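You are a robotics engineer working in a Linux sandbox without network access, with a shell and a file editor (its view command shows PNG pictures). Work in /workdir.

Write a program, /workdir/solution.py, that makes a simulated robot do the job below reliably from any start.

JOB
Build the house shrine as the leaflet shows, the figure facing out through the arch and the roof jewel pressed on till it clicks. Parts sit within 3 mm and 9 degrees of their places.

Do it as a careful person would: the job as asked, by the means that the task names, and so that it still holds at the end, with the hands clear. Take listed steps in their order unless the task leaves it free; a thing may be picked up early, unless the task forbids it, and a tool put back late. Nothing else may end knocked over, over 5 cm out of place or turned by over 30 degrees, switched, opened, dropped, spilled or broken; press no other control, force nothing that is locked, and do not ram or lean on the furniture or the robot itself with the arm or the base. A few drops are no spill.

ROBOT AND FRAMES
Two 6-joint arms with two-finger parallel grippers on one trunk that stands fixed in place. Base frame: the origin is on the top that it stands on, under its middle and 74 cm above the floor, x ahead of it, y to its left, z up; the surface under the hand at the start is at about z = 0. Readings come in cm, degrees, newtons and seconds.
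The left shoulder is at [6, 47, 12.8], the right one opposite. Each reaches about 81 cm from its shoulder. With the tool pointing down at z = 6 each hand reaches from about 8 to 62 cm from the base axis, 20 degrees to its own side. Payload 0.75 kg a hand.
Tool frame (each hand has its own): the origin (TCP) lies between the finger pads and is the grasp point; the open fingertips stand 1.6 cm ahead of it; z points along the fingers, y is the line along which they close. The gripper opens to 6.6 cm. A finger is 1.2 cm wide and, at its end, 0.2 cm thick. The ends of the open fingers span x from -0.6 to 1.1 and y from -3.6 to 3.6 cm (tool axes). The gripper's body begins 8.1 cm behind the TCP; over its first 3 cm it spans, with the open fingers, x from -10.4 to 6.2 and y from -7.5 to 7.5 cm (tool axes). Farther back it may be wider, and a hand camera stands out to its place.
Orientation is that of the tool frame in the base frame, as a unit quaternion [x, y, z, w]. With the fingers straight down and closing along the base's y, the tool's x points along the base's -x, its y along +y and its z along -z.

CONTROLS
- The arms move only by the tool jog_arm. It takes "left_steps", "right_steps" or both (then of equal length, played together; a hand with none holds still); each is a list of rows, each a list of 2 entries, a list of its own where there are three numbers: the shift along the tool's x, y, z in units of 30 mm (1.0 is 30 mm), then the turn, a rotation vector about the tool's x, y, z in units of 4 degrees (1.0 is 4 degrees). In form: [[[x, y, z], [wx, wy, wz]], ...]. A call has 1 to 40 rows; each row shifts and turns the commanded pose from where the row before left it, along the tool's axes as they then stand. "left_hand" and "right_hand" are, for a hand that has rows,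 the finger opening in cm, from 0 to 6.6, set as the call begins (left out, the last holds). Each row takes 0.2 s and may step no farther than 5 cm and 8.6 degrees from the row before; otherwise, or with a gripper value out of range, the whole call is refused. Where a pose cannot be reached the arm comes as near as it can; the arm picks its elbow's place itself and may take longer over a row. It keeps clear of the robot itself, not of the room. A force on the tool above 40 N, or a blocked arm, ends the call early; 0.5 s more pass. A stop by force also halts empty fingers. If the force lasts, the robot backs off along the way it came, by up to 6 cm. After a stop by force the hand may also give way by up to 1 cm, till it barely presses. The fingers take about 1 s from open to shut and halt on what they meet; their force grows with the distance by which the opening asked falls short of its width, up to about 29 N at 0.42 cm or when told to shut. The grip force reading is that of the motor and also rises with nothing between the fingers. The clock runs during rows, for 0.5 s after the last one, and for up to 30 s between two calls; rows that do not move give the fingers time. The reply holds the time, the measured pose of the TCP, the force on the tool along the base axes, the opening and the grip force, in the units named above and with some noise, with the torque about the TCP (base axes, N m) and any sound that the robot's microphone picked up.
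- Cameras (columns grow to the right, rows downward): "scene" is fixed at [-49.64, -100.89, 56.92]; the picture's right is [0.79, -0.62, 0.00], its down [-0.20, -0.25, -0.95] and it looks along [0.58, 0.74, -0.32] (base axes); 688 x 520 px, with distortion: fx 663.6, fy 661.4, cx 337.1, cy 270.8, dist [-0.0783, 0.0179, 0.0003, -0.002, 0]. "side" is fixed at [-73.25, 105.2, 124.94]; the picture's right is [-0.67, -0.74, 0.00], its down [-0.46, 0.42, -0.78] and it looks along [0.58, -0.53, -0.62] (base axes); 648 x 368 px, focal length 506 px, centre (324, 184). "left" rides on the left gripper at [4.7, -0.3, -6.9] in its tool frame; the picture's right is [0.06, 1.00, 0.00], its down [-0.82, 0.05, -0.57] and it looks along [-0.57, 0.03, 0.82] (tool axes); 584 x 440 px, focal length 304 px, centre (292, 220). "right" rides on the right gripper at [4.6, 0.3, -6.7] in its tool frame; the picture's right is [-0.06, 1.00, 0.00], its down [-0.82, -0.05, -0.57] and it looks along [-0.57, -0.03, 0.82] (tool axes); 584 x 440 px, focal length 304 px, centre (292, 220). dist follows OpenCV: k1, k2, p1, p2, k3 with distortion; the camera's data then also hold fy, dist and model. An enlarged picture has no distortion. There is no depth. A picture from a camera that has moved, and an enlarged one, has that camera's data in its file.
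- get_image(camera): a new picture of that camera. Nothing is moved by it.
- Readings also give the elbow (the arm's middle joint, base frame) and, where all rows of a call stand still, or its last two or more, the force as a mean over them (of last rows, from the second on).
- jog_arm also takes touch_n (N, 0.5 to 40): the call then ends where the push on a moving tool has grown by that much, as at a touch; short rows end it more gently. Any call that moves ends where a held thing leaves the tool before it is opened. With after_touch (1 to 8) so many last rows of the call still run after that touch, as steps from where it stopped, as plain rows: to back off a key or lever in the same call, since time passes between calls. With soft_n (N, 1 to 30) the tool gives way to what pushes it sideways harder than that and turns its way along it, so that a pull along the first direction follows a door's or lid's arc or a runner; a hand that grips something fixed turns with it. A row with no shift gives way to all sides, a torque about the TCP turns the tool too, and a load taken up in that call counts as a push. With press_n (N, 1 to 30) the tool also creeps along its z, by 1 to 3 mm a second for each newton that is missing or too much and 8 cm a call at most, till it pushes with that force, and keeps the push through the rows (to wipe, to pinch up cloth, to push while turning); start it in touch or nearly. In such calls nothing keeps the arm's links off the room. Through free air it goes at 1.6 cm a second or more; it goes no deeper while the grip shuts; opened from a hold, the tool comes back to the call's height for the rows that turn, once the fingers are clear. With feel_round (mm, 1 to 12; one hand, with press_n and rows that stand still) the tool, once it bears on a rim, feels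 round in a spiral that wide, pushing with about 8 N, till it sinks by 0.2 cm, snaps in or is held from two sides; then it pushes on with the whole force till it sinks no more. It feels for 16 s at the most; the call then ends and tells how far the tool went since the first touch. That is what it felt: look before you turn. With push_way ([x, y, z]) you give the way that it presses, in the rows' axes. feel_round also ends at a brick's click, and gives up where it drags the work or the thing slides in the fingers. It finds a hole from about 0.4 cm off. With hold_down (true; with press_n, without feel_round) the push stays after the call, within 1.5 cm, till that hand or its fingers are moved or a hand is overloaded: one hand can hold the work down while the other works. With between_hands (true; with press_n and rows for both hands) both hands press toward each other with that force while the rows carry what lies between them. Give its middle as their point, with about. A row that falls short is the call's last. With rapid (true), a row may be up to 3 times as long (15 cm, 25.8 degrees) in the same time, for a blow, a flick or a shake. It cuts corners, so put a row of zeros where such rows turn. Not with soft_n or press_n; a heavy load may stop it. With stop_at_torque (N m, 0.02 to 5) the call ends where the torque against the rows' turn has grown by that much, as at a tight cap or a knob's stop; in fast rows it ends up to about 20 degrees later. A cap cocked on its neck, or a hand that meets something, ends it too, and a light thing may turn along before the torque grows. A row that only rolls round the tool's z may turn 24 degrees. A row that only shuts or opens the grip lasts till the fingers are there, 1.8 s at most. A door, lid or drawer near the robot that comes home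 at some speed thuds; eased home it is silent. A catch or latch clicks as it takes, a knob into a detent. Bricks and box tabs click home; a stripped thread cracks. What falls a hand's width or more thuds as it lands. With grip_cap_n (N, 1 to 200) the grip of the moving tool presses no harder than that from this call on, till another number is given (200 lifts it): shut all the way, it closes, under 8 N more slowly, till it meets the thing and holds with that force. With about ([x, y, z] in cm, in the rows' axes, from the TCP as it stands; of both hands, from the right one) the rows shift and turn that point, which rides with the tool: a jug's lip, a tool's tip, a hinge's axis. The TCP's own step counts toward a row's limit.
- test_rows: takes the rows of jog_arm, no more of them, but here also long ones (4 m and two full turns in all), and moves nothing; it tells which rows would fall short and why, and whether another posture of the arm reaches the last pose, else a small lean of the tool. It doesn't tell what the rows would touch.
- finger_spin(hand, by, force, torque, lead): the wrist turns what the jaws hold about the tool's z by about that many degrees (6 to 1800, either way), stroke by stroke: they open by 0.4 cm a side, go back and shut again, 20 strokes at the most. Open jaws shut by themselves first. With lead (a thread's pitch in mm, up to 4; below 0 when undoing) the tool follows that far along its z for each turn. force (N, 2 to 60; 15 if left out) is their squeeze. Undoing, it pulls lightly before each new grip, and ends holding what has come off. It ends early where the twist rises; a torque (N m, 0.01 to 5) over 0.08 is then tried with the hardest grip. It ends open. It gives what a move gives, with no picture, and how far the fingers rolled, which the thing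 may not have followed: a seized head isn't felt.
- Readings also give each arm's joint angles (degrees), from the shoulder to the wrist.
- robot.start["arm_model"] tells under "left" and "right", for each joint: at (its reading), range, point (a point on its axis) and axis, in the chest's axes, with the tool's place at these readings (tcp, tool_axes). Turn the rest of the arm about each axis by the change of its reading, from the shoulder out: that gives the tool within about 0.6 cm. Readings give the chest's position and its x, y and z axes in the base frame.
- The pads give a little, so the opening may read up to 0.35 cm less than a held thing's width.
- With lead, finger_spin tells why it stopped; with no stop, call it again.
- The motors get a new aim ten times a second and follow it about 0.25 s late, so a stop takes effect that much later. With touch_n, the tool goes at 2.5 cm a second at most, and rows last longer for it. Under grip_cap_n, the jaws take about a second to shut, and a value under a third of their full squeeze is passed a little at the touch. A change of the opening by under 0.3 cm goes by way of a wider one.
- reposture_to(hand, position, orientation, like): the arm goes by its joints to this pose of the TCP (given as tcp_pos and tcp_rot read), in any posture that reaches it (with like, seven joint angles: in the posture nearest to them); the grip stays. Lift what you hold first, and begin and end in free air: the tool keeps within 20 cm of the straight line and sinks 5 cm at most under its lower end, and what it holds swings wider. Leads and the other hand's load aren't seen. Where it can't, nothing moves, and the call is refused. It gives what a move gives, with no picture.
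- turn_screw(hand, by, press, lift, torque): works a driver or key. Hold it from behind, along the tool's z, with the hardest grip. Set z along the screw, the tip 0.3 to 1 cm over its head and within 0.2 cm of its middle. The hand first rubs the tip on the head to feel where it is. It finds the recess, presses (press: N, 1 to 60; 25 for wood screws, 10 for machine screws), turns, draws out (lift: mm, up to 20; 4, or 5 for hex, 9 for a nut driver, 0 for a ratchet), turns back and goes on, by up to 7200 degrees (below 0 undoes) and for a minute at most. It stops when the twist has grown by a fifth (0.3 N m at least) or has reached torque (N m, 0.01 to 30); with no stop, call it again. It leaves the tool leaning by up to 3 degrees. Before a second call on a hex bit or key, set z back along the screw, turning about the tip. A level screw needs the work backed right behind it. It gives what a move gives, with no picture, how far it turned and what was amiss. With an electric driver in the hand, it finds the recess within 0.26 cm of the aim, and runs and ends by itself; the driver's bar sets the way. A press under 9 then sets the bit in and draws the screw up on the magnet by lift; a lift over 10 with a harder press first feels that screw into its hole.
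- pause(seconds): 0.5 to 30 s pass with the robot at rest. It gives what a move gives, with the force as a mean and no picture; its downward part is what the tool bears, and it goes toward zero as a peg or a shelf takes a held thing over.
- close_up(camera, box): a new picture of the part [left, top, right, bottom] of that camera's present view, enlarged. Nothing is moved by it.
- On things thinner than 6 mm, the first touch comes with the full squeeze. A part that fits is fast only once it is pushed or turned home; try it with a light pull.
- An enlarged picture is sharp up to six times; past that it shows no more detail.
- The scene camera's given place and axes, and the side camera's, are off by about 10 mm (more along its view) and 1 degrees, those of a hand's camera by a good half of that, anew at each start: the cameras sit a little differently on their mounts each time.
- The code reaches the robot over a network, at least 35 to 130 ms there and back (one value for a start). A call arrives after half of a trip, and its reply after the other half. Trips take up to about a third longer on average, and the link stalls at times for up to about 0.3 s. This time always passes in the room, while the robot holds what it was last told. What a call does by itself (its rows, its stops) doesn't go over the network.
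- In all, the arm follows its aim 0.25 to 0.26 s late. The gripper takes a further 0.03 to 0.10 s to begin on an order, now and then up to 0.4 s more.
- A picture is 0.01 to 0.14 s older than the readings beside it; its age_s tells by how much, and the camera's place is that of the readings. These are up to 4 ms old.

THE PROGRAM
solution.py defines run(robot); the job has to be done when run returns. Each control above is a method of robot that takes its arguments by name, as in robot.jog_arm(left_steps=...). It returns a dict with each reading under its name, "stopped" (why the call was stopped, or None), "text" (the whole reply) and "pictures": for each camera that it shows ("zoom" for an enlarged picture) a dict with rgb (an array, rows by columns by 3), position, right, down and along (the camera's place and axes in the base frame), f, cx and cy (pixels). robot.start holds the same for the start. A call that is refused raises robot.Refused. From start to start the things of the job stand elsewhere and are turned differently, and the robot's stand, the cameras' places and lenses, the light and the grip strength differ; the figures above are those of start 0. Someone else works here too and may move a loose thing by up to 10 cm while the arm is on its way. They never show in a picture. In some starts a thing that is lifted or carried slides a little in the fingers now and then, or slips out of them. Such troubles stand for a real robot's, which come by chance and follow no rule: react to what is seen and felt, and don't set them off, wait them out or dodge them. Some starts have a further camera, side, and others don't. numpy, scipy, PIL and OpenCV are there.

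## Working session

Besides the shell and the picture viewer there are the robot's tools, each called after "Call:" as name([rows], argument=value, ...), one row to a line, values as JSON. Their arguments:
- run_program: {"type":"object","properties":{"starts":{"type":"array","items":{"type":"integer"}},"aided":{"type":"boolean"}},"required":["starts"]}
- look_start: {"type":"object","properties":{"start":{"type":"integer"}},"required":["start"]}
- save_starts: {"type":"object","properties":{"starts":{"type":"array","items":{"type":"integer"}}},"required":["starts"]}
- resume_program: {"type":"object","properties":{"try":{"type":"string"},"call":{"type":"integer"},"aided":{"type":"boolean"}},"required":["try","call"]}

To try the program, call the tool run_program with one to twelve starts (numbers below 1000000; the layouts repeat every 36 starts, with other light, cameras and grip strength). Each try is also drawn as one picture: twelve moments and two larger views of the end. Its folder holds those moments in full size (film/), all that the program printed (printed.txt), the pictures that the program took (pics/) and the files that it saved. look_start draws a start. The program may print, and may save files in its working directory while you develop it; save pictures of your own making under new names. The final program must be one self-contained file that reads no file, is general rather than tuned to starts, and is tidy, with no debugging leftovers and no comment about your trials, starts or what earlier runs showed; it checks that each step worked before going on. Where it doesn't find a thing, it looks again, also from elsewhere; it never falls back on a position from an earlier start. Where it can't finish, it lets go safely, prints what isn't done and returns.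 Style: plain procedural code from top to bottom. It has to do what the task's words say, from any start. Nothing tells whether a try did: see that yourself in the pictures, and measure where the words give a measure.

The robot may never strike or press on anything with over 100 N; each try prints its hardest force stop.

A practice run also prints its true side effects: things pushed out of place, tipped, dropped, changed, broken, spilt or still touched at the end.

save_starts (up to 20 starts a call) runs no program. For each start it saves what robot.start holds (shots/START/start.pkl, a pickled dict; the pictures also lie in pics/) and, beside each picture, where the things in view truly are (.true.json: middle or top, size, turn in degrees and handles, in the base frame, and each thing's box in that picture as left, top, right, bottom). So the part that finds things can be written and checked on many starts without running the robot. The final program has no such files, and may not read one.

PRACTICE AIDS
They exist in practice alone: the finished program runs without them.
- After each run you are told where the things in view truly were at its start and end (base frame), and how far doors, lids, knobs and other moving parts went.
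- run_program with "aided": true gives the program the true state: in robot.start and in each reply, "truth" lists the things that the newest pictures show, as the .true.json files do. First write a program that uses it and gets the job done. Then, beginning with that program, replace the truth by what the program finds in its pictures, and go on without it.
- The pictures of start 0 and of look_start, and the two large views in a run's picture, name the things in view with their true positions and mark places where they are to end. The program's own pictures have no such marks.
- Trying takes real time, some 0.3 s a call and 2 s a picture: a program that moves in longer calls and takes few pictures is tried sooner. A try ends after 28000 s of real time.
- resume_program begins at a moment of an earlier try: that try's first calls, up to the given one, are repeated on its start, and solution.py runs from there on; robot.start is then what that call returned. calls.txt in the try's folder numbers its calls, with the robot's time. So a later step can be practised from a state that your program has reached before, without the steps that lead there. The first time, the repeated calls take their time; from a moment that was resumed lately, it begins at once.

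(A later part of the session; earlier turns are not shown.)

```bash
cd /workdir; cat src/e_arm.py src/g_find.py
```

```text
# ---------------------------------------------------------------- moving the arms and taking pictures

NOMINAL = {h: SHOULDER[h].copy() for h in SIDE}
BAND = np.array([0.15, 0.7, 0.3, 0.12, 0.2, 0.12])  # degrees by which friction makes each joint lag
WIDE = 6.6
DETAIL = 30.0  # pixels to a cm in enlarged pictures
ARM = {h: dict(offset=np.zeros(6), skew=np.eye(4), held=None, white=None) for h in SIDE}
LINK = dict(robot=None, reply=None, clicked=False)


class Trouble(Exception):
    """A step did not go as planned."""


def other(h):
    return 'right' if h == 'left' else 'left'


def slack(h, q):
    """Degrees to the nearest end of the joint ranges that the program uses."""
    read = q - ARM[h]['offset']
    return np.minimum(read - LOWEST, HIGHEST - read).min(-1)


def read_pose(reply, h):
    return pose(reply[h + '_tcp_pos'], Rotation.from_quat(reply[h + '_tcp_rot']).as_matrix())


def listen(reply):
    """Note whether the jewel's catch was last heard to take, or to let go."""
    for sound in re.findall('click|snap|pop', ' '.join(re.findall('heard:.*', reply.get('text', '')))):
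        LINK['clicked'] = sound != 'pop' and 'roof' in STORED['base']
    return reply


def take_in(reply):
    LINK['reply'] = listen(reply)
    for h, arm in ARM.items():
        arm['q'] = inverse(h, moved(read_pose(reply, h), SHOULDER[h] - NOMINAL[h])) + arm['offset']
        arm['gap'] = reply[h + '_finger_gap']
        arm['tool'] = forward(h, arm['q'])


def connect(robot):
    LINK['robot'] = robot
    take_in(robot.start)
    for h, arm in ARM.items():
        picture = robot.start['pictures'][h]
        axes = Rotation.from_matrix(np.c_[picture['right'], picture['down'], picture['along']]).as_matrix()
        arm['mount'] = inv(arm['tool']) @ pose(picture['position'], axes)
        arm['lens'] = dict(f=picture['f'], c=np.array([picture['cx'], picture['cy']]), size=np.array(picture['rgb'].shape[1::-1]))
        arm['command'] = arm['q'].copy()


def as_rows(h, path):
    """The rows that lead through joint commands."""
    poses = [forward(h, q - ARM[h]['offset']) for q in path]
    steps = [inv(a) @ b for a, b in zip(poses, poses[1:])]
    return [[(s[:3, 3] / 3).tolist(), (np.degrees(to_vec(s[:3, :3])) / 4).tolist()] for s in steps]


def permitted(h, legs):
    """Whether the robot's own check finds the legs of a way clear of itself."""
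    corners = np.array([ARM[h]['command']] + [leg[-1] for leg in legs])
    along = np.r_[0, np.cumsum(np.abs(np.diff(corners, axis=0)).max(1) + 0.01)]
    at = np.linspace(0, along[-1], 2 + min(int(along[-1] / 4), 39))
    rows = as_rows(h, np.array([np.interp(at, along, joint) for joint in corners.T]).T)
    try:
        return 'would meet' not in listen(LINK['robot'].test_rows(**{h + '_steps': rows}))['text']
    except LINK['robot'].Refused:
        return True


def play(h, commands, rest=2, **options):
    """Play joint commands as rows, then rest for some rows. Tells whether the arm could take them all."""
    arm, path = ARM[h], [ARM[h]['command']]
    for q in commands:
        step = between(forward(h, path[-1]), forward(h, q))
        path += list(np.linspace(path[-1], q, 2 + int(max(norm(step[:3]) / 4.6, np.degrees(norm(step[3:])) / 7.9)))[1:])
    rows = as_rows(h, path) + [[[0.0] * 3] * 2] * rest
    for first in range(0, len(rows), 40):
        try:
            take_in(LINK['robot'].jog_arm(**{h + '_steps': rows[first:first + 40]}, **options))
        except LINK['robot'].Refused as refusal:
            raise Trouble('a move of the %s arm was refused: %s' % (h, refusal))
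        stopped, short = LINK['reply']['stopped'], 'out of reach' in LINK['reply']['text']
        arm['command'] = arm['q'].copy() if stopped or short else path[min(first + 40, len(path) - 1)]
        if stopped:
            raise Trouble('the %s arm was stopped: %s' % (h, stopped))
        if short:
            return False
    return True


def led(h, path):
    """Commands for a path that run ahead of it by each joint's friction."""
    arm = ARM[h]
    lead, commands = np.clip(arm['command'] - arm['q'], -BAND, BAND), []
    for a, b in zip([arm['q']] + list(path), path):
        lead = np.clip(lead + 4 * (b - a), -BAND, BAND)
        commands.append(b + lead)
    return commands


def paced(h, path, pace):
    """The rows of a path of joint angles, speeding up and slowing down gently; pace is the share of full speed."""
    path = np.array(path)
    fine = np.concatenate([np.linspace(a, b, 2 + int(np.abs(b - a).max() / 3))[:-1] for a, b in zip(path, path[1:])] + [path[-1:]])
    poses = [forward(h, q) for q in fine]
    steps = np.array([between(a, b) for a, b in zip(poses, poses[1:])])
    cost = np.max([np.linalg.norm(steps[:, :3], axis=1) / 4.0, np.degrees(np.linalg.norm(steps[:, 3:], axis=1)) / 7.2,
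                   np.abs(np.diff(fine, axis=0)).max(1) / 9], axis=0) / pace
    along = np.r_[0, np.cumsum(cost)]
    count = int(np.ceil(along[-1])) + 2
    speed = np.minimum(np.minimum(np.arange(1, count + 1), np.arange(count, 0, -1)) / 3, 1)
    at = np.cumsum(speed) / speed.sum() * along[-1]
    return list(np.array([np.interp(at, along, joint) for joint in fine.T]).T)


def follow(h, legs, rest=2, pace=1.0):
    """Run through legs of joint angles in free air, one after another; where the arm comes to rest corrects the account of its command.
    Tells whether it has got to the end."""
    arm, rows = ARM[h], []
    for leg in legs:
        rows += paced(h, [rows[-1] if rows else arm['q']] + list(leg), pace)
    arrived = play(h, led(h, rows) + rows[-1:] * 2, max(rest - 1, 0))
    arm['command'] = arm['command'] + 0.35 * (arm['q'] - arm['command'])
    return arrived


def straight(h, A, B):
    """Joint angles along the straight way from one tool pose to another."""
    step = between(A, B)
    count = 1 + int(max(norm(step[:3]), np.degrees(norm(step[3:])) / 3))
    return [inverse(h, nudge(A, step * (i + 1) / count)) for i in range(count)]


def set_gap(h, gap, rest=4):
    play(h, [], rest, **{h + '_hand': float(gap)})


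def whiteness(image):
    """The colour of the grey table."""
    a = image[::3, ::3].reshape(-1, 3).astype(np.float32)
    grey = (np.ptp(a, axis=1) < 0.3 * a.mean(1)) & (a.mean(1) > 70) & (a.mean(1) < 200)
    return np.median(a[grey], axis=0) if grey.sum() > 500 else np.float32(COLOURS['table'])


def camera(h, q=None):
    arm = ARM[h]
    return dict(arm['lens'], T=(arm['tool'] if q is None else forward(h, q)) @ arm['mount'])


def look(h, points=None):
    """A picture of the hand's camera, enlarged round the points if there are any."""
    arm, picture = ARM[h], None
    if points is not None:
        size, far = arm['lens']['size'], norm(np.mean(points, axis=0) - camera(h)['T'][:3, 3])
        uv = np.clip(project(camera(h), points), 0, size)
        half = size * max(np.max((np.ptp(uv, axis=0) + 16) / size), arm['lens']['f'] / (DETAIL * far), 0.2) / 2
        if half[0] < 0.46 * size[0]:
            middle = np.clip((uv.min(0) + uv.max(0)) / 2, half, size - half)
            box_ = [int(round(v)) for v in np.r_[middle - half, middle + half]]
            picture = listen(LINK['robot'].close_up(camera=h, box=box_))['pictures']['zoom']
    if picture is None:
        picture = listen(LINK['robot'].get_image(camera=h))['pictures'][h]
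    image = picture['rgb']
    return dict(camera(h), f=picture['f'], c=np.array([picture['cx'], picture['cy']]), img=image, layers={}, arm=h,
                read=arm['q'] - arm['offset'], gap=arm['gap'], hand=[(fingers(arm['gap']), arm['tool'])], partner=ARM[other(h)]['q'].copy(),
                white=whiteness(image) if arm['white'] is None else arm['white'])


# ---------------------------------------------------------------- finding things

CELL = 0.5
GRID_X, GRID_Y, GRID_Z = np.arange(-12, 80, CELL), np.arange(-68, 76, CELL), np.arange(CELL / 2, 15, CELL)
GROUND = np.stack(np.meshgrid(GRID_X, GRID_Y, [0.5], indexing='ij'), -1)[:, :, 0]
LEANING = pose(R=rot('y', 29))
# The turns at which each kind is sought.
TURNS = dict(base=range(0, 360, 10), leaflet=range(-12, 13, 3), rack=range(0, 360, 6), holder=range(0, 180, 6),
             roof=range(0, 90, 10), ceiling=range(0, 90, 10))
# The turns that look much alike from afar, and are told apart from near.
SPINS = dict(base=(0, 180), rack=(0, 180), holder=(0, 180), figure=range(0, 360, 20), lotus=range(0, 90, 12), roof=range(0, 90, 10),
             post=range(0, 90, 12))
SEEN = set()
LARGE = ['leaflet', 'rack', 'holder', 'roof', 'ceiling']
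SMALL = ['figure', 'candlestick 1', 'candlestick 2', 'bowl', 'lotus', 'lid', 'jewel']


def known(but=()):
    return [(SHAPES[kind_of(name)], T) for name, T in THINGS.items() if name not in but]


def usable(view, scene=()):
    """Where the picture shows neither the fingers nor the other arm nor the scene's things."""
    mask = np.ones(view['img'].shape[:2], np.float32)
    for model, T in view['hand'] + list(scene):
        for piece in model:
            points = apply(T, piece['points'])
            if np.max((points - view['T'][:3, 3]) @ view['T'][:3, 2]) > 3:
                hull = cv2.convexHull(np.clip(project(view, points), -2e4, 2e4).astype(np.int32))
                cv2.fillConvexPoly(mask, hull, 0)
                cv2.polylines(mask, [hull], True, 0, 7)
    balls = np.concatenate(arm_balls(other(view['arm']), view['partner'], hand_balls(WIDE)) + (FIXED_BALLS,))
    depth = (balls[:, :3] - view['T'][:3, 3]) @ view['T'][:3, 2]
    for ball, far in zip(balls, depth):
        if far > ball[3] + 3:
            cv2.circle(mask, [int(v) for v in project(view, ball[:3])], int(ball[3] * view['f'] / far) + 2, 0, -1)
    return mask


def volume(views, scene=(), heights=GRID_Z):
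    """For each cell over the table the mean of the tints that the views show there, and how well the table is seen."""
    total = np.zeros((len(heights), len(GRID_X), len(GRID_Y), 4), np.float32)
    seen = np.zeros(total.shape[:3], np.float32)
    for view in views:
        mask, R = usable(view, scene), view['T'][:3, :3]
        image = tints(view, 1.0) * mask[..., None]
        lens = np.array([[view['f'], 0, view['c'][0] - 0.5], [0, view['f'], view['c'][1] - 0.5], [0, 0, 1]]) @ R.T
        depth = np.float32((GROUND - view['T'][:3, 3]) @ R[:, 2])
        for k, z in enumerate(heights):
            warp = lens @ np.c_[(0, CELL, 0), (CELL, 0, 0), (GRID_X[0], GRID_Y[0], z) - view['T'][:3, 3]]
            far = depth + np.float32((z - 0.5) * R[2, 2])
            weight = (far > 5) * (45 / np.maximum(far, 45)) ** 3
            how = dict(dsize=depth.shape[::-1], flags=cv2.INTER_LINEAR | cv2.WARP_INVERSE_MAP)
            total[k] += cv2.warpPerspective(image, warp, **how) * weight[..., None]
            seen[k] += cv2.warpPerspective(mask, warp, **how) * weight
    return np.moveaxis(total / (seen[..., None] + 0.3), 3, 0).copy(), seen[0]


def whole(name, but=()):
    """The model of a thing together with all that stands in it."""
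    return SHAPES[kind_of(name)] + joined((SHAPES[kind_of(part)], T) for part, T in STORED.get(name, {}).items() if part not in but)


def probes(name):
    """Points on a thing's surface and points beside it, each with a tint and a weight."""
    if name == 'leaflet':
        inner = apply(LEANING, list(product([0], range(-20, 21, 4), (0.5, 1.5))) + list(product([0], (-20.3, 20.3), range(1, 12))))
        outer = np.r_[list(product((-1, -2), range(-20, 21, 4), [0])), apply(LEANING, list(product([0], (-22.3, 22.3), range(1, 12))))]
        return np.r_[inner, outer], np.full(88, 3), np.repeat((1, -1), 44) / 44
    model, found = whole(name), []
    corners = np.concatenate([piece['points'] for piece in model])
    centre, size = (corners.min(0) + corners.max(0)) / 2, norm(np.ptp(corners, axis=0))
    pixels = np.random.default_rng(0).uniform(-0.5, 0.5, (500, 2)) * size
    for azimuth in range(20, 360, 45):
        back = rot('z', azimuth) @ rot('y', -40)
        view = dict(T=pose(centre + back[:, 0] * 200, back @ rot('y', -90)), f=200.0, c=np.zeros(2))
        depth, owner, stuff, normal = cast(view, pixels, [(model, np.eye(4))])
        points = view['T'][:3, 3] + rays(view, pixels) * depth[:, None]
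        found.append(np.c_[points, normal, KINDS[stuff]][owner == 0])
    found = np.concatenate(found)
    points, tint, weights = [], [], []
    for t in range(3):
        alike = found[(found[:, 6] == t) & (found[:, 2] < GRID_Z[-1])]
        sides = alike[np.abs(alike[:, 5]) < 0.9]
        for part, depth, sign in ((alike, -0.2, 1), (sides, 1.1, -0.8)):
            part = part[::1 + len(part) // 70]
            points.append(part[:, :3] + depth * (part[:, 3:6] if sign > 0 else unit(part[:, 3:6] * (1, 1, 0))))
            tint += [t] * len(part)
            weights += [sign * np.sqrt(len(alike) / len(found)) / max(len(part), 1)] * len(part)
    return np.concatenate(points), tint, weights


def peaks(cells, name, allowed=True):
    """The likeliest upright place of a thing in a volume, with its score."""
    points, tint, weights = probes(name)
    pad = 48
    cells = np.pad(cells, ((0, 0), (0, 0), (pad, pad), (pad, pad)))
    best, best_yaw = np.full(GROUND.shape[:2], -1, np.float32), np.zeros(GROUND.shape[:2])
    for yaw in TURNS.get(name, [0]):
        at = np.round(points @ rot('z', yaw).T / CELL + (pad, pad, -0.5)).astype(int)
        score = np.zeros_like(best)
        for (i, j, k), t, weight in zip(np.clip(at, 0, (2 * pad, 2 * pad, len(GRID_Z) - 1)), tint, weights):
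            score += np.float32(weight) * cells[t, k, i:i + len(GRID_X), j:j + len(GRID_Y)]
        best_yaw[score > best] = yaw
        best = np.maximum(best, score)
    i, j = np.unravel_index(np.where(allowed, best, -1).argmax(), best.shape)
    return float(best[i, j]), flat(GRID_X[i], GRID_Y[j], 0, best_yaw[i, j])


def free_ground(but=()):
    """The cells of the table within reach that nothing known stands on."""
    cells, space = GROUND.reshape(-1, 3), obstacles('left', but, partner=False)
    near = np.min([np.linalg.norm(cells - SHOULDER[h], axis=1) for h in SIDE], axis=0)
    free = (box_distance(cells, space) > 1) & (near < 70) & (near > 16) & (np.hypot(cells[:, 0], cells[:, 1]) > 8)
    if 'leaflet' in THINGS:
        local = apply(inv(THINGS['leaflet']), cells)
        free &= ((local[:, 0] < 0) | (np.abs(local[:, 1]) > 21)) & (cells[:, 0] < ROOM['wall'])
    return (free & (cells[:, 0] > 2) & (np.abs(cells[:, 1]) < 56)).reshape(GROUND.shape[:2])


def put(name, T):
    """Note where a thing is, with all that stands in it."""
    THINGS[name] = T
    for part, inside in STORED.get(name, {}).items():
        THINGS[part] = T @ inside


def forget(name):
    for part in [name] + list(STORED.get(name, {})):
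        THINGS.pop(part, None)


def bounds(name, T, margin=0.0):
    """The corners of a box round a thing and all that stands in it."""
    points = np.concatenate([block_corners(kind_of(name))] + [
        apply(inside, block_corners(kind_of(part))) for part, inside in STORED.get(name, {}).items()])
    low, high = points.min(0) - (margin, margin, 0), np.minimum(points.max(0), 25 if name != 'leaflet' else (25, 25, 12)) + margin
    return apply(T, list(product(*zip(low, high))))


def around(x, y, z, size):
    return np.array([(x + i * size, y + j * size, z) for i, j in CORNERS])


def watch(points, zoom=True, **wishes):
    """A picture of the points by whichever free hand gets a view of them, or None."""
    hands = sorted((h for h in SIDE if not ARM[h]['held']), key=lambda h: norm(np.mean(points, axis=0) - SHOULDER[h]))
    for h, make_way in product(hands, (False, True)):
        if make_way and not ARM[other(h)]['held']:
            park(other(h))
        if face(h, points, **wishes):
            return look(h, points if zoom else None)
    return None


def cover(views, times, interest):
    """Add views till the table has been seen so many times wherever it is of interest."""
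    interest = interest * free_ground()
    for _ in range(8):
        need = interest * np.clip(1 - volume(views, known(), [1.0])[1] / times, 0, 1)
        need = need * cv2.GaussianBlur(need, (0, 0), 5 / CELL)
        if need.max() < 0.2:
            break
        target = GROUND[np.unravel_index(need.argmax(), need.shape)]
        near = np.linalg.norm(GROUND - target, axis=2) < 12
        points = GROUND[near & (need > 0.2 * need.max())]
        eyes = [v['T'][:3, 3] for v in views[-3:]]
        view = watch(points[::1 + len(points) // 30], False, far=(30, 44), rise=(45, 85), unlike=eyes)
        views += [view] if view else []
        interest = np.where(near, interest * 0.8, interest)


def standing(name, T):
    """Whether a thing at a pose stands on the table the way it is meant to."""
    return name in STORED or name == 'leaflet' or lean_of(T) < 10 and T[2, 3] < 0.6 and not slots_of(name)


def middle_of(name):
    return np.array([0, 0, block_corners(kind_of(name))[:, 2].max() / 2])


def examine(name, T):
    """Look from near at what may be the thing. Gives the pictures, and its pose if it is."""
    kind, views, points, family = kind_of(name), [], bounds(name, T, 1.0), [name] + list(STORED.get(name, {}))
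    size, upright = norm(np.ptp(points, axis=0)), standing(name, T)
    doubt = spread((0.6, 0.6, 0.1), (0.3, 0.3, 3)) if upright else spread(0.4, 3.0, lever=T[:3, :3] @ middle_of(name))
    for _ in range(2):
        fresh = []
        for rise in ((50, 75), (30, 55), (30, 70))[:3 if kind == 'figure' else 2]:
            eyes = [v['T'][:3, 3] for v in views + fresh]
            view = watch(points, far=(18 + 0.5 * size, 30 + 0.6 * size), rise=rise, skip=family, unlike=eyes)
            fresh += [view] if view else []
        if not fresh:
            break
        views += fresh
        found = recognise(fresh, whole(name), T, doubt, SPINS.get(kind, [0]), known(family))
        if found['share'] > 0.55 and (found['share'] + found['suits'] > 0.88 or name == 'leaflet'):
            return views, found['T']
        if found['share'] < 0.3:
            break
        T = level(found['T']) if upright and name != 'leaflet' else found['T']
    return views, None


def seek(names, views, near=None):
    """Find things on the table, round a place if one is given; their likeliest places are examined from near."""
    interest = np.ones(GROUND.shape[:2]) if near is None else np.exp(-(np.linalg.norm(GROUND - near, axis=2) / 20) ** 4)
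    refused = []
    for attempt in range(9):
        missing = [name for name in names if name not in THINGS]
        if not missing:
            break
        ROOM['floor'] = min(max(bounds(name, np.eye(4))[:, 2].max() for name in missing + [n for n in SMALL if n not in SEEN]), 25)
        cover(views, 2 + min(attempt, 4), interest if attempt < 3 else np.ones_like(interest))
        cells, _ = volume(views, known())
        for name in missing:
            allowed = free_ground() & (interest > 0.3 * (attempt < 3))
            for kind, place, when in refused:
                if kind == kind_of(name) and attempt - when < 6:
                    allowed &= np.linalg.norm(GROUND - place, axis=2) > 2 + 0.5 * when
            score, T = peaks(cells, name, allowed)
            if score > 0.12:
                closer, found = examine(name, T @ LEANING if name == 'leaflet' else T)
                views += closer
                if found is None:
                    refused.append((kind_of(name), T[:3, 3], attempt))
                else:
                    put(name, found)
                    SEEN.add(name)
                    if name == 'leaflet':
                        ROOM['wall'] = found[0, 3] + 17
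    ROOM['floor'] = 2.0


def require(names):
    missing = [name for name in names if name not in THINGS]
    if missing:
        raise Trouble('not found: ' + ', '.join(missing))


def tumbled(views, name, place, reach):
    """The poses round a place, however turned, at which a part best suits the views by its main tint."""
    points, kinds, weights = map(np.array, probes(name))
    tint, middle, corner = np.bincount(kinds, np.abs(weights)).argmax(), middle_of(name), (GRID_X[0], GRID_Y[0], GRID_Z[0])
    points, weights = points[kinds == tint] - middle, weights[kinds == tint]
    alike = [([piece for piece in model if KINDS[STUFFS.index(piece['stuff'])] == tint], T) for model, T in known()]
    cells = np.moveaxis(volume(views, alike)[0][tint], 0, -1)
    odds = np.float64(cells * (np.linalg.norm(GROUND - place, axis=2) < reach)[..., None]).ravel() ** 4 + 1e-30
    centres = corner + CELL * np.transpose(np.unravel_index(DICE.choice(len(odds), 6000, p=odds / odds.sum()), cells.shape))
    angles = np.c_[DICE.uniform(0, 360, 6000), DICE.choice((0, 0, 30, 60, 80, 90, 90), 6000), DICE.uniform(0, 360, 6000)]
    turns = Rotation.from_euler('ZYZ', angles, degrees=True).as_matrix()
    for n in range(7):
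        at = points @ turns.transpose(0, 2, 1) + centres[:, None]
        i, j, k = np.moveaxis(np.clip(np.round((at - corner) / CELL).astype(int), 0, np.array(cells.shape) - 1), -1, 0)
        lowest = at[:, weights > 0, 2].min(1)
        score = cells[i, j, k] @ weights + 0.2 * np.minimum(lowest, 0) - 0.02 * np.maximum(lowest - 2.5, 0)
        best = np.argsort(-score)[:100] if n == 0 else score.reshape(100, -1).argmax(1) + 40 * np.arange(100)
        found = [pose(centres[m], turns[m]) for m in best[np.argsort(-score[best])]]
        steps = DICE.normal(size=(4000, 6)) * (1, 1, 1, 0.25, 0.25, 0.25) * 0.7 ** n * (np.arange(4000) % 40 > 0)[:, None]
        centres = np.repeat(centres[best], 40, axis=0) + steps[:, :3]
        turns = Rotation.from_rotvec(steps[:, 3:]).as_matrix() @ np.repeat(turns[best], 40, axis=0)
    distinct = []
    for T in found:
        if len(distinct) < 5 and all(norm((T - P)[:3, 3]) > 1.5 or abs(T[:3, 2] @ P[:3, 2]) < 0.9 for P in distinct):
            distinct.append(T)
    return [T @ pose(R=rot('x', flip)) @ pose(-middle) for T in distinct for flip in (0, 180) if not flip or lean_of(T) > 45]


def slots_of(name):
    """The stands that have a slot for a part, each with that slot."""
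    return [(owner, slots[name]) for owner, slots in SLOTS.items() if name in slots]


def settle(name, T):
    """Note where a loose part is. One that is back in its slot belongs to the rack or the holder again."""
    THINGS[name] = T
    for owner, slot in slots_of(name):
        if norm((THINGS[owner] @ slot - T)[:3, 3]) < 0.55 and lean_of(T) < 5:
            STORED[owner][name] = slot
            put(owner, THINGS[owner])


def find_fallen(name, place):
    """Search round a place for a part that may lie on its side, or stand on something."""
    model, middle, views, place = SHAPES[kind_of(name)], middle_of(name), [], place * (1, 1, 0)
    ROOM['floor'] = 2 * middle[2] + 2.5
    for reach in (7, 14, 9, 30, 18):
        size = min(reach, 12)
        for rise in ((55, 80), (35, 60), (35, 60)):
            view = watch(np.r_[around(*place, size), around(*place[:2], 2 * middle[2], size / 2)], far=(16 + size, 28 + size), rise=rise,
                         skip=list(THINGS), unlike=[v['T'][:3, 3] for v in views[-3:]])
            views += [view] if view else []
        cover(views, 2, 1.0 * (np.linalg.norm(GROUND - place, axis=2) < reach))
        found = []
        for T in [THINGS[owner] @ slot for owner, slot in slots_of(name)] + tumbled(views, name, place, reach):
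            shown = [v for v in views if len(outline(v, model, T, known() + v['hand'])['t']) > 10][-4:]
            if shown:
                b = locate(shown, model, T, spread((0.5, 0.5, 0.9), 6.0, T[:3, :3], T[:3, :3] @ middle), known())
                if box_distance(apply(b['T'], [middle]), obstacles('left', partner=False))[0] > 0.3:
                    found.append((np.mean([likeness(v, model, b['T'], known()) for v in b['views']]) + b['suits'], len(found), b['T']))
        for _, _, T in sorted(found)[:-3:-1]:
            closer, T = examine(name, level(T) if standing(name, T) else T)
            views += closer
            if T is not None:
                ROOM['floor'] = 2.0
                return settle(name, T)
    ROOM['floor'] = 2.0


def find_near(name, place, fallen):
    """Search round a place for a thing: standing on the table, and if it is a part, wherever it may have fallen."""
    for anyhow in (fallen, not fallen):
        if name not in THINGS and anyhow and name not in STORED:
            find_fallen(name, place)
        if name not in THINGS and not anyhow and not slots_of(name):
            seek([name], [], place)
    require([name])
```

```bash
cd /workdir; cat src/i_grip.py exp/log.py; cat build.sh tr.sh
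```

```text
# ---------------------------------------------------------------- choosing grips and places

RECESS = 0.6
# Where each part belongs on the base, in the leaflet's order.
SEATS = {
    'halo': flat(0, 5.7, DECK - 1), 'lotus': flat(0, PEG, DECK), 'figure': flat(0, PEG, DECK + 1.7),
    **{'post %d' % (n + 1): flat(4.5 * i, 3 + 4.5 * j, DECK - 1) for n, (i, j) in enumerate(CORNERS)},
    'plain': flat(0, 7.5, DECK), 'lattice 1': flat(-4.5, 3, DECK, 90), 'lattice 2': flat(4.5, 3, DECK, 90), 'arch': flat(0, -1.5, DECK),
    'bowl': flat(0, -6.9, DECK - RECESS), 'candlestick 1': flat(-5, -6.9, DECK - RECESS), 'candlestick 2': flat(5, -6.9, DECK - RECESS),
    'lid': flat(0, -6.9, DECK - RECESS + 2.18), 'ceiling': flat(0, 3, DECK + 12), 'roof': flat(0, 3, DECK + 13), 'jewel': flat(0, 3, DECK + 18.12)}
ROUND, QUARTERS, HALVES = range(0, 360, 15), range(0, 360, 90), (0, 180)
TILTS = (0, 12, 24, 36, -18)
# For parts that lie on their side: tilts that serve to stand them up, and places along them where they can be gripped square on.
STEEP = dict(post=(50, 65, -50, -65), candlestick=(48, 60, -45), figure=(48, 60, -45), jewel=(45,))
STATIONS = dict(post=(3.5, 7.0, 10.5), candlestick=(2.1, 5.3), figure=(2.4,), jewel=(1.4,))
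Grip = namedtuple('Grip', 'tip width opening yaws turns depth')
# Height of the fingertips on the part, its width there, the opening beforehand, the directions of the grip,
# the turns of the part that make no difference, and how deep the part goes into its seat.
GRIPS = dict(
    base=Grip(2.45, 0.94, 2.8, QUARTERS, [0], 0.0), halo=Grip(8.2, 0.5, 2.2, [0], HALVES, 1.0),
    lotus=Grip(0.5, 4.35, 6.2, range(0, 90, 15), QUARTERS, 0.9), figure=Grip(3.7, 2.9, 5.2, ROUND, [0], 0.9),
    post=Grip(11.0, 1.8, 3.6, [0], QUARTERS, 1.0), plain=Grip(10.0, 0.5, 1.9, [0], HALVES, 12.0),
    lattice=Grip(8.6, 0.5, 2.2, [0], HALVES, 12.0), arch=Grip(10.4, 0.5, 2.2, [0], HALVES, 12.0),
    bowl=Grip(1.5, 4.0, 6.0, [0], ROUND, RECESS), candlestick=Grip(4.7, 0.98, 3.0, [0], ROUND, RECESS),
    lid=Grip(1.75, 1.24, 3.2, [0], ROUND, 0.62), ceiling=Grip(1.15, 3.0, 5.0, [0], QUARTERS, 1.0),
    roof=Grip(3.9, 3.36, 5.4, [0], QUARTERS, 1.4), jewel=Grip(0.85, 2.25, 4.2, [0], ROUND, 0.9),
    prod=Grip(11.8, 0.0, 0.1, [0], ROUND, 0.0))
PINCH = np.array([0.27, 0.0, 1.6])
LIFT = 4.5
SPARE_REACH = 1.2
SHIFT_COST = 2.5
TIGHTEST = -0.15


def holds(kind):
    """The tool's poses in the frame of a part: one row for each grip, one column for each equivalent turn."""
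    grip, rows = GRIPS[kind], []
    ways = [(tilt, grip.tip) for tilt in TILTS + STEEP.get(kind, ())] + [(tilt, z - 0.5) for tilt in (90, -90) for z in STATIONS.get(kind, ())]
    for yaw, (tilt, tip) in product(grip.yaws, ways):
        R = aim(yaw, tilt)
        T = pose((0, PEG * (kind == 'base'), tip + 0.5 * abs(R[2, 0]) + 0.4 * abs(R[2, 2])) - R @ (PINCH - (0, 0, 0.4)), R)
        rows.append([flat(0, 0, 0, turn) @ T for turn in grip.turns])
    return np.array(rows)


HOLDS = {kind: holds(kind) for kind in GRIPS}


def strain(h, tools, rise):
    """How awkward tool poses and the way up from them are for an arm; infinite where it cannot take them."""
    low, high, (trunk, foot) = inverse(h, tools), inverse(h, raised(tools, rise)), body_room(tools)
    cost = ((np.maximum(62 - high[..., 2], 0) / 24) ** 2 + (np.maximum(35 - low[..., 4], 0) / 15) ** 2 + (low[..., 3] / 90) ** 2
            + (np.maximum(np.abs(low[..., 5]) - 150, 0) / 20) ** 2 + np.maximum(np.abs(low - high).max(-1) / rise - 4, 0) / 3
            + np.maximum(2 - trunk, 0) + np.maximum(2.6 - foot, 0) + np.maximum(1 - foot, 0)
            + (np.arccos(np.clip(-tools[..., 2, 2], -1, 1)) / 1.22) ** 2 + (5 * tools[..., 2, 1]) ** 2)
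    able = (np.minimum(slack(h, low), slack(h, high)) > 1) & (np.abs(low[..., 3]) < 110) & (trunk > 0) & (tools[..., 2, 2] < -0.35)
    return np.where(able, cost, np.inf)


def crowding(tools, rise, gap, space):
    """How little room the hand has at tool poses and on the way up from them; infinite where it has none."""
    balls, room = hand_balls(gap), np.inf
    for height in np.linspace(0, rise, 2 + int(rise / 3)):
        points = np.moveaxis(raised(tools, height)[..., :3, :] @ np.c_[balls[:, :3], np.ones(len(balls))].T, -1, -2)
        free = box_distance(points.reshape(-1, 3), space).reshape(points.shape[:-1])
        free = np.minimum(free, np.where(balls[:, 3] > 1, points[..., 2] - 0.5, 9)) - balls[:, 3]
        room = np.minimum(room, np.min(free - 0.6 * (balls[:, 3] > 1), axis=-1))
    return np.where(room > TIGHTEST, 0.5 / np.clip(room, 0.15, 2.0) + 20 * np.maximum(0.15 - room, 0), np.inf)


def seat_rise(name):
    return GRIPS[kind_of(name)].depth + 3.0


def room_costs(name, T, rise, things):
    """The cost of each grip and turn for the room that it has among the things; steep grips are a last resort."""
    kind = kind_of(name)
    near = {n: P for n, P in things.items() if n != name and (n == 'leaflet' or norm(P[:2, 3] - T[:2, 3]) < 32)}
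    space, steep = obstacles('left', things=near, partner=False), HOLDS[kind][..., 2, 2] > -0.75
    return crowding(T @ HOLDS[kind], rise, GRIPS[kind].opening, space) + 10 * steep


def costs(name, T, rise, things):
    """The cost of having a part in hand at a pose, for each arm, grip and turn."""
    return np.array([strain(h, T @ HOLDS[kind_of(name)], rise) for h in SIDE]) + room_costs(name, T, rise, things)


def fits_arm(h, name, tool, rise, things):
    """Whether the whole arm has room at a tool pose and above it."""
    hand, space = hand_balls(GRIPS[kind_of(name)].opening), obstacles(h, [name], things, partner=False)
    return all(clearance(h, inverse(h, raised(tool, z)), hand, space)[0] > TIGHTEST for z in (0, rise))


def choose_grip(name, target, rise, things, failed=()):
    """The cost, the arm and the hold that best suit both picking a part up and putting it at the target, unlike tool poses that failed."""
    hold, hands = HOLDS[kind_of(name)], list(SIDE)
    pick, place = costs(name, things[name], LIFT, things), costs(name, target, rise, things)
    pick[[ARM[h]['held'] is not None for h in hands]] = np.inf
    for tool in failed:
        pick += 4 * (np.sum((things[name] @ hold * tool)[..., :3, :3], axis=(-2, -1)) > 1 + 2 * np.cos(np.radians(20)))
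    for _ in range(60):
        total = pick + place.min(2, keepdims=True)
        arm, grip, first = np.unravel_index(total.argmin(), total.shape)
        last = place[arm, grip].argmin()
        if np.isinf(total.min()):
            break
        if not fits_arm(hands[arm], name, target @ hold[grip, last], rise, things):
            place[arm, grip, last] = np.inf
        elif not fits_arm(hands[arm], name, things[name] @ hold[grip, first], LIFT, things):
            pick[arm, grip, first] = np.inf
        else:
            return total.min(), hands[arm], hold[grip, first]
    return np.inf, None, None


def foreseen(site, name):
    """The things as they will stand when it is a part's turn."""
    earlier = list(SEATS)[:list(SEATS).index(name)]
    return {**THINGS, 'base': site, **{part: site @ SEATS[part] for part in earlier}}


def covered(poses, name):
    """Points spread over the ground that a thing covers at each of some poses."""
    a, b = BLOCKS[kind_of(name)][0][:2]
    points = np.array(list(product(np.linspace(-a, a, 2 + int(a)), np.linspace(-b, b, 2 + int(b)), [0.5], [1])))
    return (poses[..., :3, :] @ points.T).swapaxes(-1, -2)


def gaps(points, names):
    """How far each of an array of points stays from the named things."""
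    space = obstacles('left', things={n: THINGS[n] for n in names}, partner=False)
    return box_distance(points.reshape(-1, 3), space).reshape(points.shape[:-1])


def way(A, B):
    """Poses on the straight way from one to another."""
    step = between(A, B)
    return np.array([nudge(A, step * share) for share in np.linspace(0, 1, 2 + int(norm(step[:3]) / 2 + norm(step[3:]) * 6))])


def on_its_side(name):
    """The attitude in which a toppled part lies level on the table, about its middle, with the same side down."""
    x, y, _ = -THINGS[name][2, :3]
    return pose((0, 0, BLOCKS[kind_of(name)][0][1]), rot('y', 90) @ turn_z(-np.arctan2(y, x))) @ pose(-middle_of(name))


def resting_place(name, site, lying):
    """A free place on the table, off the base's way to its site, where a part can be stood or laid and be taken on from, or None."""
    kind, here, seat, later = kind_of(name), THINGS[name], site @ SEATS[name], foreseen(site, name)
    attitude, turns = (on_its_side(name), range(0, 360, 45)) if lying else (np.eye(4), range(0, 360 // len(GRIPS[kind].turns), 45))
    spots = GROUND[::6, ::6][free_ground([name])[::6, ::6]]
    swept = covered(way(THINGS['base'], site), 'base').reshape(-1, 3)
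    room = np.minimum(gaps(spots, set(THINGS) - {name}), cdist(spots, swept).min(1) - 1) - np.abs(apply(attitude, FRAMES[kind])[:, :2]).max()
    keep = (room > 2.5) & (spots[:, 0] > 12) & (np.abs(spots[:, 1]) < 40)
    places = np.reshape([flat(x, y, 0, yaw) for x, y, _ in spots[keep] for yaw in turns], (-1, 4, 4)) @ attitude
    there = np.array([[strain(h, places[:, None] @ row, LIFT).min(1) for row in HOLDS[kind]] for h in SIDE])
    stood_next = lying and name in SMALL
    onward = np.where(HOLDS[kind][:, 0, 2, 2] < -0.35, 0, np.inf) if stood_next else costs(name, seat, seat_rise(name), later).min(2)
    total = 8 / np.minimum(np.repeat(room[keep], len(turns)), 8) + np.linalg.norm(places[:, :2, 3] - here[:2, 3], axis=1) / 50
    for cost in (costs(name, here, LIFT, THINGS).min(2), onward):
        total = total + (there + cost[..., None]).min((0, 1))
    for T in places[np.argsort(total)[:min(30, np.isfinite(total).sum())]]:
        if choose_grip(name, T, LIFT, THINGS)[1] and (stood_next or choose_grip(name, seat, seat_rise(name), {**later, name: T})[1]):
            return T
    return None


def site_cost(site, blockers):
    """The cost of building at a site, and all small parts that have to be put elsewhere first."""
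    total, blockers = 0.0, list(blockers)
    for name, seat in SEATS.items():
        things = {n: T for n, T in foreseen(site, name).items() if n == name or n not in blockers or T is not THINGS[n]}
        rise = seat_rise(name) + SPARE_REACH
        cost = np.inf if name in blockers else choose_grip(name, site @ seat, rise, things)[0]
        if name in SMALL and cost > 3.5:
            aside = choose_grip(name, site @ seat, rise, {**things, name: raised(site @ seat, 0.5)})[0]
            if name in blockers or aside + SHIFT_COST < cost:
                cost, blockers = aside + SHIFT_COST, blockers + [name] * (name not in blockers)
        total += min(cost, 40)
    return total, blockers


def building_site():
    """The place for the base from which the arms best reach all seats, and the small parts that are in the way there."""
    here, fixed = THINGS['base'], set(THINGS) - set(SMALL) - {'base'}
    sites = np.array([here] + [flat(x, y, 0, yaw_of(here) + turn) for x, y, turn in product(range(16, 42, 2), range(-13, 11, 2), range(-24, 25, 12))])
    points = covered(sites, 'base')
    room = np.minimum(gaps(points, fixed), np.linalg.norm(points, axis=2) - 7).min(1)
    sites, room = (a[(room > 1.2) | (np.arange(len(room)) == 0)] for a in (sites, room))
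    effort = 6 / np.clip(room, 1, 6) + [norm(between(here, T) * (1, 1, 1, 12, 12, 12)) / 12 + 1.5 * (n > 0) for n, T in enumerate(sites)]
    total = effort.copy()
    for name, seat in SEATS.items():
        things = foreseen(np.eye(4), name)
        built = {n: T for n, T in things.items() if T is not THINGS[n]}
        pick = costs(name, THINGS[name], LIFT, {n: T for n, T in things.items() if n not in built}).min(2)
        if name in SMALL:
            pick = np.minimum(pick, min(pick.min(), 9) + SHIFT_COST)
        place = np.array([strain(h, (sites @ seat)[:, None, None] @ HOLDS[kind_of(name)], seat_rise(name) + SPARE_REACH) for h in SIDE])
        place = place + room_costs(name, seat, seat_rise(name), built)
        total += np.minimum((place.min(3) + pick[:, None]).min((0, 2)), 40)
    options, checked = [], []
    for n in np.argsort(total)[:200]:
        swept = covered(way(here, sites[n]), 'base')
        if n == 0 or gaps(swept, fixed).min() > min(1.0, room[0] - 0.3):
            blockers = [name for name in SMALL if n and gaps(swept, [name]).min() < 1.2]
            options.append((total[n] + SHIFT_COST * len(blockers), n, blockers))
    for _, n, blockers in sorted(options):
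        if len(checked) > 5 and min(checked)[0] < 45 or len(checked) > 20:
            break
        if all(norm(between(sites[n], sites[m]) * (1, 1, 1, 12, 12, 12)) > 3 for _, m, _ in checked):
            if n == 0 or choose_grip('base', sites[n], LIFT, {k: T for k, T in THINGS.items() if k not in blockers})[1]:
                cost, blockers = site_cost(sites[n], blockers)
                checked.append((cost + effort[n], n, blockers))
    _, n, blockers = min(checked, default=(0, 0, []))
    return sites[n], blockers


# ---- development logging (not part of the final program)
import os, resource, pickle, time, traceback, zlib
np.set_printoptions(precision=2, suppress=True, linewidth=200)
DEV = dict(calls=0, n=0, out=None)
DEG = np.array([1, 1, 1, 57.296, 57.296, 57.296])
_print = print


def print(*a):
    if DEV['out'] is None:
        DEV['out'] = open('trace.txt', 'a')
    _print('%6.1f #%d' % (LINK['reply']['time_s'], DEV['calls']), *a, file=DEV['out'], flush=True)
    if 'MOCK' in globals():
        _print('%6.1f' % LINK['reply']['time_s'], *a, flush=True)


class Counted:
    def __init__(s, robot):
        s.r, s.start, s.Refused = robot, robot.start, robot.Refused

    def __getattr__(s, k):
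        def f(**a):
            r = getattr(s.r, k)(**a)
            DEV['calls'] += 1
            extra = [l for l in r['text'].split('\n') if not l.startswith(('left_', 'right_', 'chest', 'time_s'))]
            if k == 'jog_arm' and (r['stopped'] or any('sound' in l or 'hear' in l or 'click' in l or 'thud' in l for l in extra)):
                print('   !!', (r['stopped'] or '')[:90], [l for l in extra if 'heard' in l])
                DEV['score'] += '!' if r['stopped'] else '~'
            if k == 'jog_arm' and 'out of reach' in r['text']:
                print('   ?? short', [l[:200] for l in extra if 'out of reach' in l], [np.round(ARM[h]['q']) for h in SIDE])
                DEV['score'] += '?'
            return r
        return f


def slim(v):
    return {k: (cv2.imencode('.jpg', x, [1, 93, cv2.IMWRITE_JPEG_SAMPLING_FACTOR, cv2.IMWRITE_JPEG_SAMPLING_FACTOR_444])[1] if k == 'img' else x)
            for k, x in v.items() if k not in ('layers', 'hand')}


def state():
    return dict(ARM=ARM, SHOULDER=SHOULDER, THINGS=THINGS, STORED=STORED, ROOM=ROOM, SEEN=SEEN, LOST=LOST, calls=DEV['calls'])


def checkpoint(tag):
    pickle.dump(state(), open('state_%s.pkl' % tag.replace(' ', ''), 'wb'))
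    if 'MOCK' in globals():
        pickle.dump(MOCK.__dict__, open('mock_%s.pkl' % tag.replace(' ', ''), 'wb'))
    print('CHECKPOINT', tag, 'cpu %.0f' % time.process_time())


def load_state(path):
    S = pickle.load(open(path, 'rb'))
    for h in SIDE:
        ARM[h].update(S['ARM'][h])
        SHOULDER[h][:] = S['SHOULDER'][h]
    for k in ('THINGS', 'STORED', 'ROOM', 'SEEN', 'LOST'):
        globals()[k].clear()
        globals()[k].update(S[k])
    DEV['calls'] = S['calls']


def record(kind, **data):
    DEV['n'] += 1
    os.makedirs('rec', exist_ok=True)
    pickle.dump(dict(data, kind=kind), open('rec/%03d_%s_%s.pkl' % (DEV['n'], kind, data.get('name', '').replace(' ', '')), 'wb'))
    return DEV['n']


def wrapped(name):
    def put_in(f):
        inner = globals()[name]
        globals()[name] = lambda *a, **k: f(inner, *a, **k)
    return put_in


def miss_of(h, goal):
    point, tool = ARM[h]['stance']['point'], ARM[h]['tool']
    R = THINGS['base'][:3, :3] if 'base' in THINGS else np.eye(3)
    return np.r_[(apply(tool, point) - apply(goal, point)) @ R, np.degrees(between(goal, tool)[3:]) @ R]


@wrapped('gauge')
def _(inner, name, views, guess, doubt, held, least, yaws=(0,)):
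    before, vs, seen = pickle.dumps(state()), [dict(slim(v), hands=[T for _, T in v['hand']]) for v in views], {}
    old = globals()['fit']

    def spy(views, bodies, *a):
        C = old(views, bodies, *a)
        seen.update(part=bodies[0], C=C, views=views, bodies=bodies)
        return C
    globals()['fit'] = spy
    T = inner(name, views, guess, doubt, held, least, yaws)
    globals()['fit'] = old
    n = record('gauge', name=name, views=vs, guess=guess, doubt=doubt, yaws=yaws, held=held, least=least, state=before, T=T)
    part, marks = seen['part'], ''.join('+' if v.get('anchored') else '-' for v in views)
    if len(seen['bodies']) > 1:
        B, seat = inv(THINGS['base']), seat_of(name)
        off = between(B @ seat, B @ nearest_turn(name, part['T'], seat)) * DEG
        tops = [apply(B @ THINGS[s], (0, 0, 13))[:2] - SEATS[s][:2, 3] for s in PANELS.get(name, [])]
        print('  gauge', n, name, marks, 'OK' if T is not None else 'LOW', '%.2f' % part['share'], np.round(part['counts'][:, 0] / np.maximum(part['counts'][:, 1], 1), 2),
              'moved', between(B @ guess, B @ part['T']) * DEG, 'off', off, 'sd', np.sqrt(np.diag(seen['C'])[:3]) * 10, *tops)
    else:
        print('  gauge', n, name, 'FAILED', marks)
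    return T


@wrapped('examine')
def _(inner, name, T):
    before = pickle.dumps(state())
    old = globals()['recognise']

    def spy(views, *a):
        b = old(views, *a)
        print('  examined', name, np.round(b['T'][:3, 3], 2), round(yaw_of(b['T']), 1), len(views), 'share %.2f suits %.2f' % (b['share'], b['suits']))
        return b
    globals()['recognise'] = spy
    try:
        views, found = inner(name, T)
    finally:
        globals()['recognise'] = old
    record('examine', name=name, views=[slim(v) for v in views], guess=T, T=found, state=before)
    return views, found


@wrapped('peaks')
def _(inner, cells, name, *a):
    score, T = inner(cells, name, *a)
    if a:
        print(name, 'peak %.2f' % score, T[:2, 3])
    return score, T


@wrapped('sight')
def _(inner, h, name):
    owner = owner_of(name)
    T, before, seen = THINGS[owner], pickle.dumps(state()), {}
    old = globals()['locate']

    def spy(views, *a):
        seen.update(view=slim(views[0]), found=old(views, *a))
        return seen['found']
    globals()['locate'] = spy
    there = inner(h, name)
    globals()['locate'] = old
    n = record('sight', name=name, h=h, views=[seen['view']], state=before, T=seen['found']['T'])
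    print('  sight', n, name, h, there, 'share %.2f suits %.2f' % (seen['found']['share'], seen['found']['suits']), between(T, seen['found']['T']) * DEG)
    return there


@wrapped('poise')
def _(inner, h, goal, point, height):
    calls = DEV['calls']
    inner(h, goal, point, height)
    print('  poise', DEV['calls'] - calls, miss_of(h, goal), 'q', np.round(ARM[h]['q']))


@wrapped('sink')
def _(inner, h, goal, heights, *a, **k):
    height = inner(h, goal, heights, *a, **k)
    m = miss_of(h, goal)
    print('    sink %.2f: %.2f' % (heights[-1], height), m[[0, 1, 3, 4, 5]], 'fz', LINK['reply'][h + '_ft_force'][2])
    return height


@wrapped('press')
def _(inner, h, force):
    before = apply(ARM[h]['tool'], ARM[h]['stance']['point'])
    inner(h, force)
    print('    press', force, apply(ARM[h]['tool'], ARM[h]['stance']['point']) - before, LINK['reply'][h + '_ft_force'], LINK['clicked'])


for _name in ('insert', 'feed_panel', 'confirm'):
    @wrapped(_name)
    def _(inner, *a, _name=_name):
        result = inner(*a)
        print('  >>', _name, result)
        DEV['score'] += dict(insert='.x', feed_panel=('', 'f'), confirm=('', 'C'))[_name][not result]
        return result


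@wrapped('grasp')
def _(inner, name, target, rise):
    h = inner(name, target, rise)
    print('  grasped', name, h, 'gap', ARM[h]['gap'], LINK['reply'][h + '_gripper_force'], 'tilt %.0f' % (180 - lean_of(ARM[h]['tool'])))
    return h


@wrapped('right_post')
def _(inner, post):
    print('  righting', post, apply(STORED['base'][post], (0, 0, 13))[:2] - SEATS[post][:2, 3])
    DEV['score'] += 'R'
    inner(post)


@wrapped('building_site')
def _(inner):
    site, blockers = inner()
    print('site', THINGS['base'][:2, 3], round(yaw_of(THINGS['base'])), '->', site[:2, 3], round(yaw_of(site)), blockers)
    return site, blockers


@wrapped('seat_part')
def _(inner, name):
    if DEV.get('parts') and kind_of(name) not in DEV['parts'] or name in STORED['base']:
        return
    if LINK['reply']['time_s'] > DEV['limit']:
        raise Trouble('time limit')
    print('=====', name)
    DEV['score'] += ' ' + name[:2]
    try:
        inner(name)
    except Exception:
        print(traceback.format_exc())
        raise
    checkpoint(name)
    if name == DEV.get('last'):
        raise Trouble('last part')


@wrapped('prepare_site')
def _(inner):
    if not STORED['base']:
        checkpoint('survey')
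        inner()
        checkpoint('site')


@wrapped('connect')
def _(inner, robot):
    if DEV.get('resume'):
        LINK['robot'], LINK['reply'] = robot, robot.start
    else:
        inner(robot)


@wrapped('learn_arms')
def _(inner):
    if not DEV.get('resume'):
        return inner()
    load_state(DEV['resume'])
    take_in(LINK['robot'].start)
    return []


@wrapped('run')
def _(inner, robot):
    DEV.update(score='', limit=DEV.get('limit', 3000))
    tag = os.environ.get('FROM')
    if tag:
        MOCK.__dict__.update(pickle.load(open('mock_%s.pkl' % tag.replace(' ', ''), 'rb')))
        MOCK.cpu = 0
        MOCK.start.update(MOCK.reply())
        DEV.update(resume='state_%s.pkl' % tag.replace(' ', ''), last=os.environ.get('TO'))
    inner(Counted(robot))
    _print('built', len(STORED['base']), LINK['clicked'], DEV['score'], 'cpu %.0f' % time.process_time(), 'MB', resource.getrusage(0).ru_maxrss // 1024)
#!/bin/bash
cd /workdir; cat src/*.py $@ > solution.py; python -m py_compile solution.py && wc -l solution.py
#!/bin/bash
# tr.sh RUN [from-pattern] : compact trace
sed -n "/${2:-.}/,\$p" runs/$1/trace.txt | grep -v "sink\|poise\|CHECKP\|^  File\|^    \S\|^  *[~^]\|^$" | sed 's/ sd \[[^]]*\]//; s/  */ /g' | cut -c1-${3:-190}
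```

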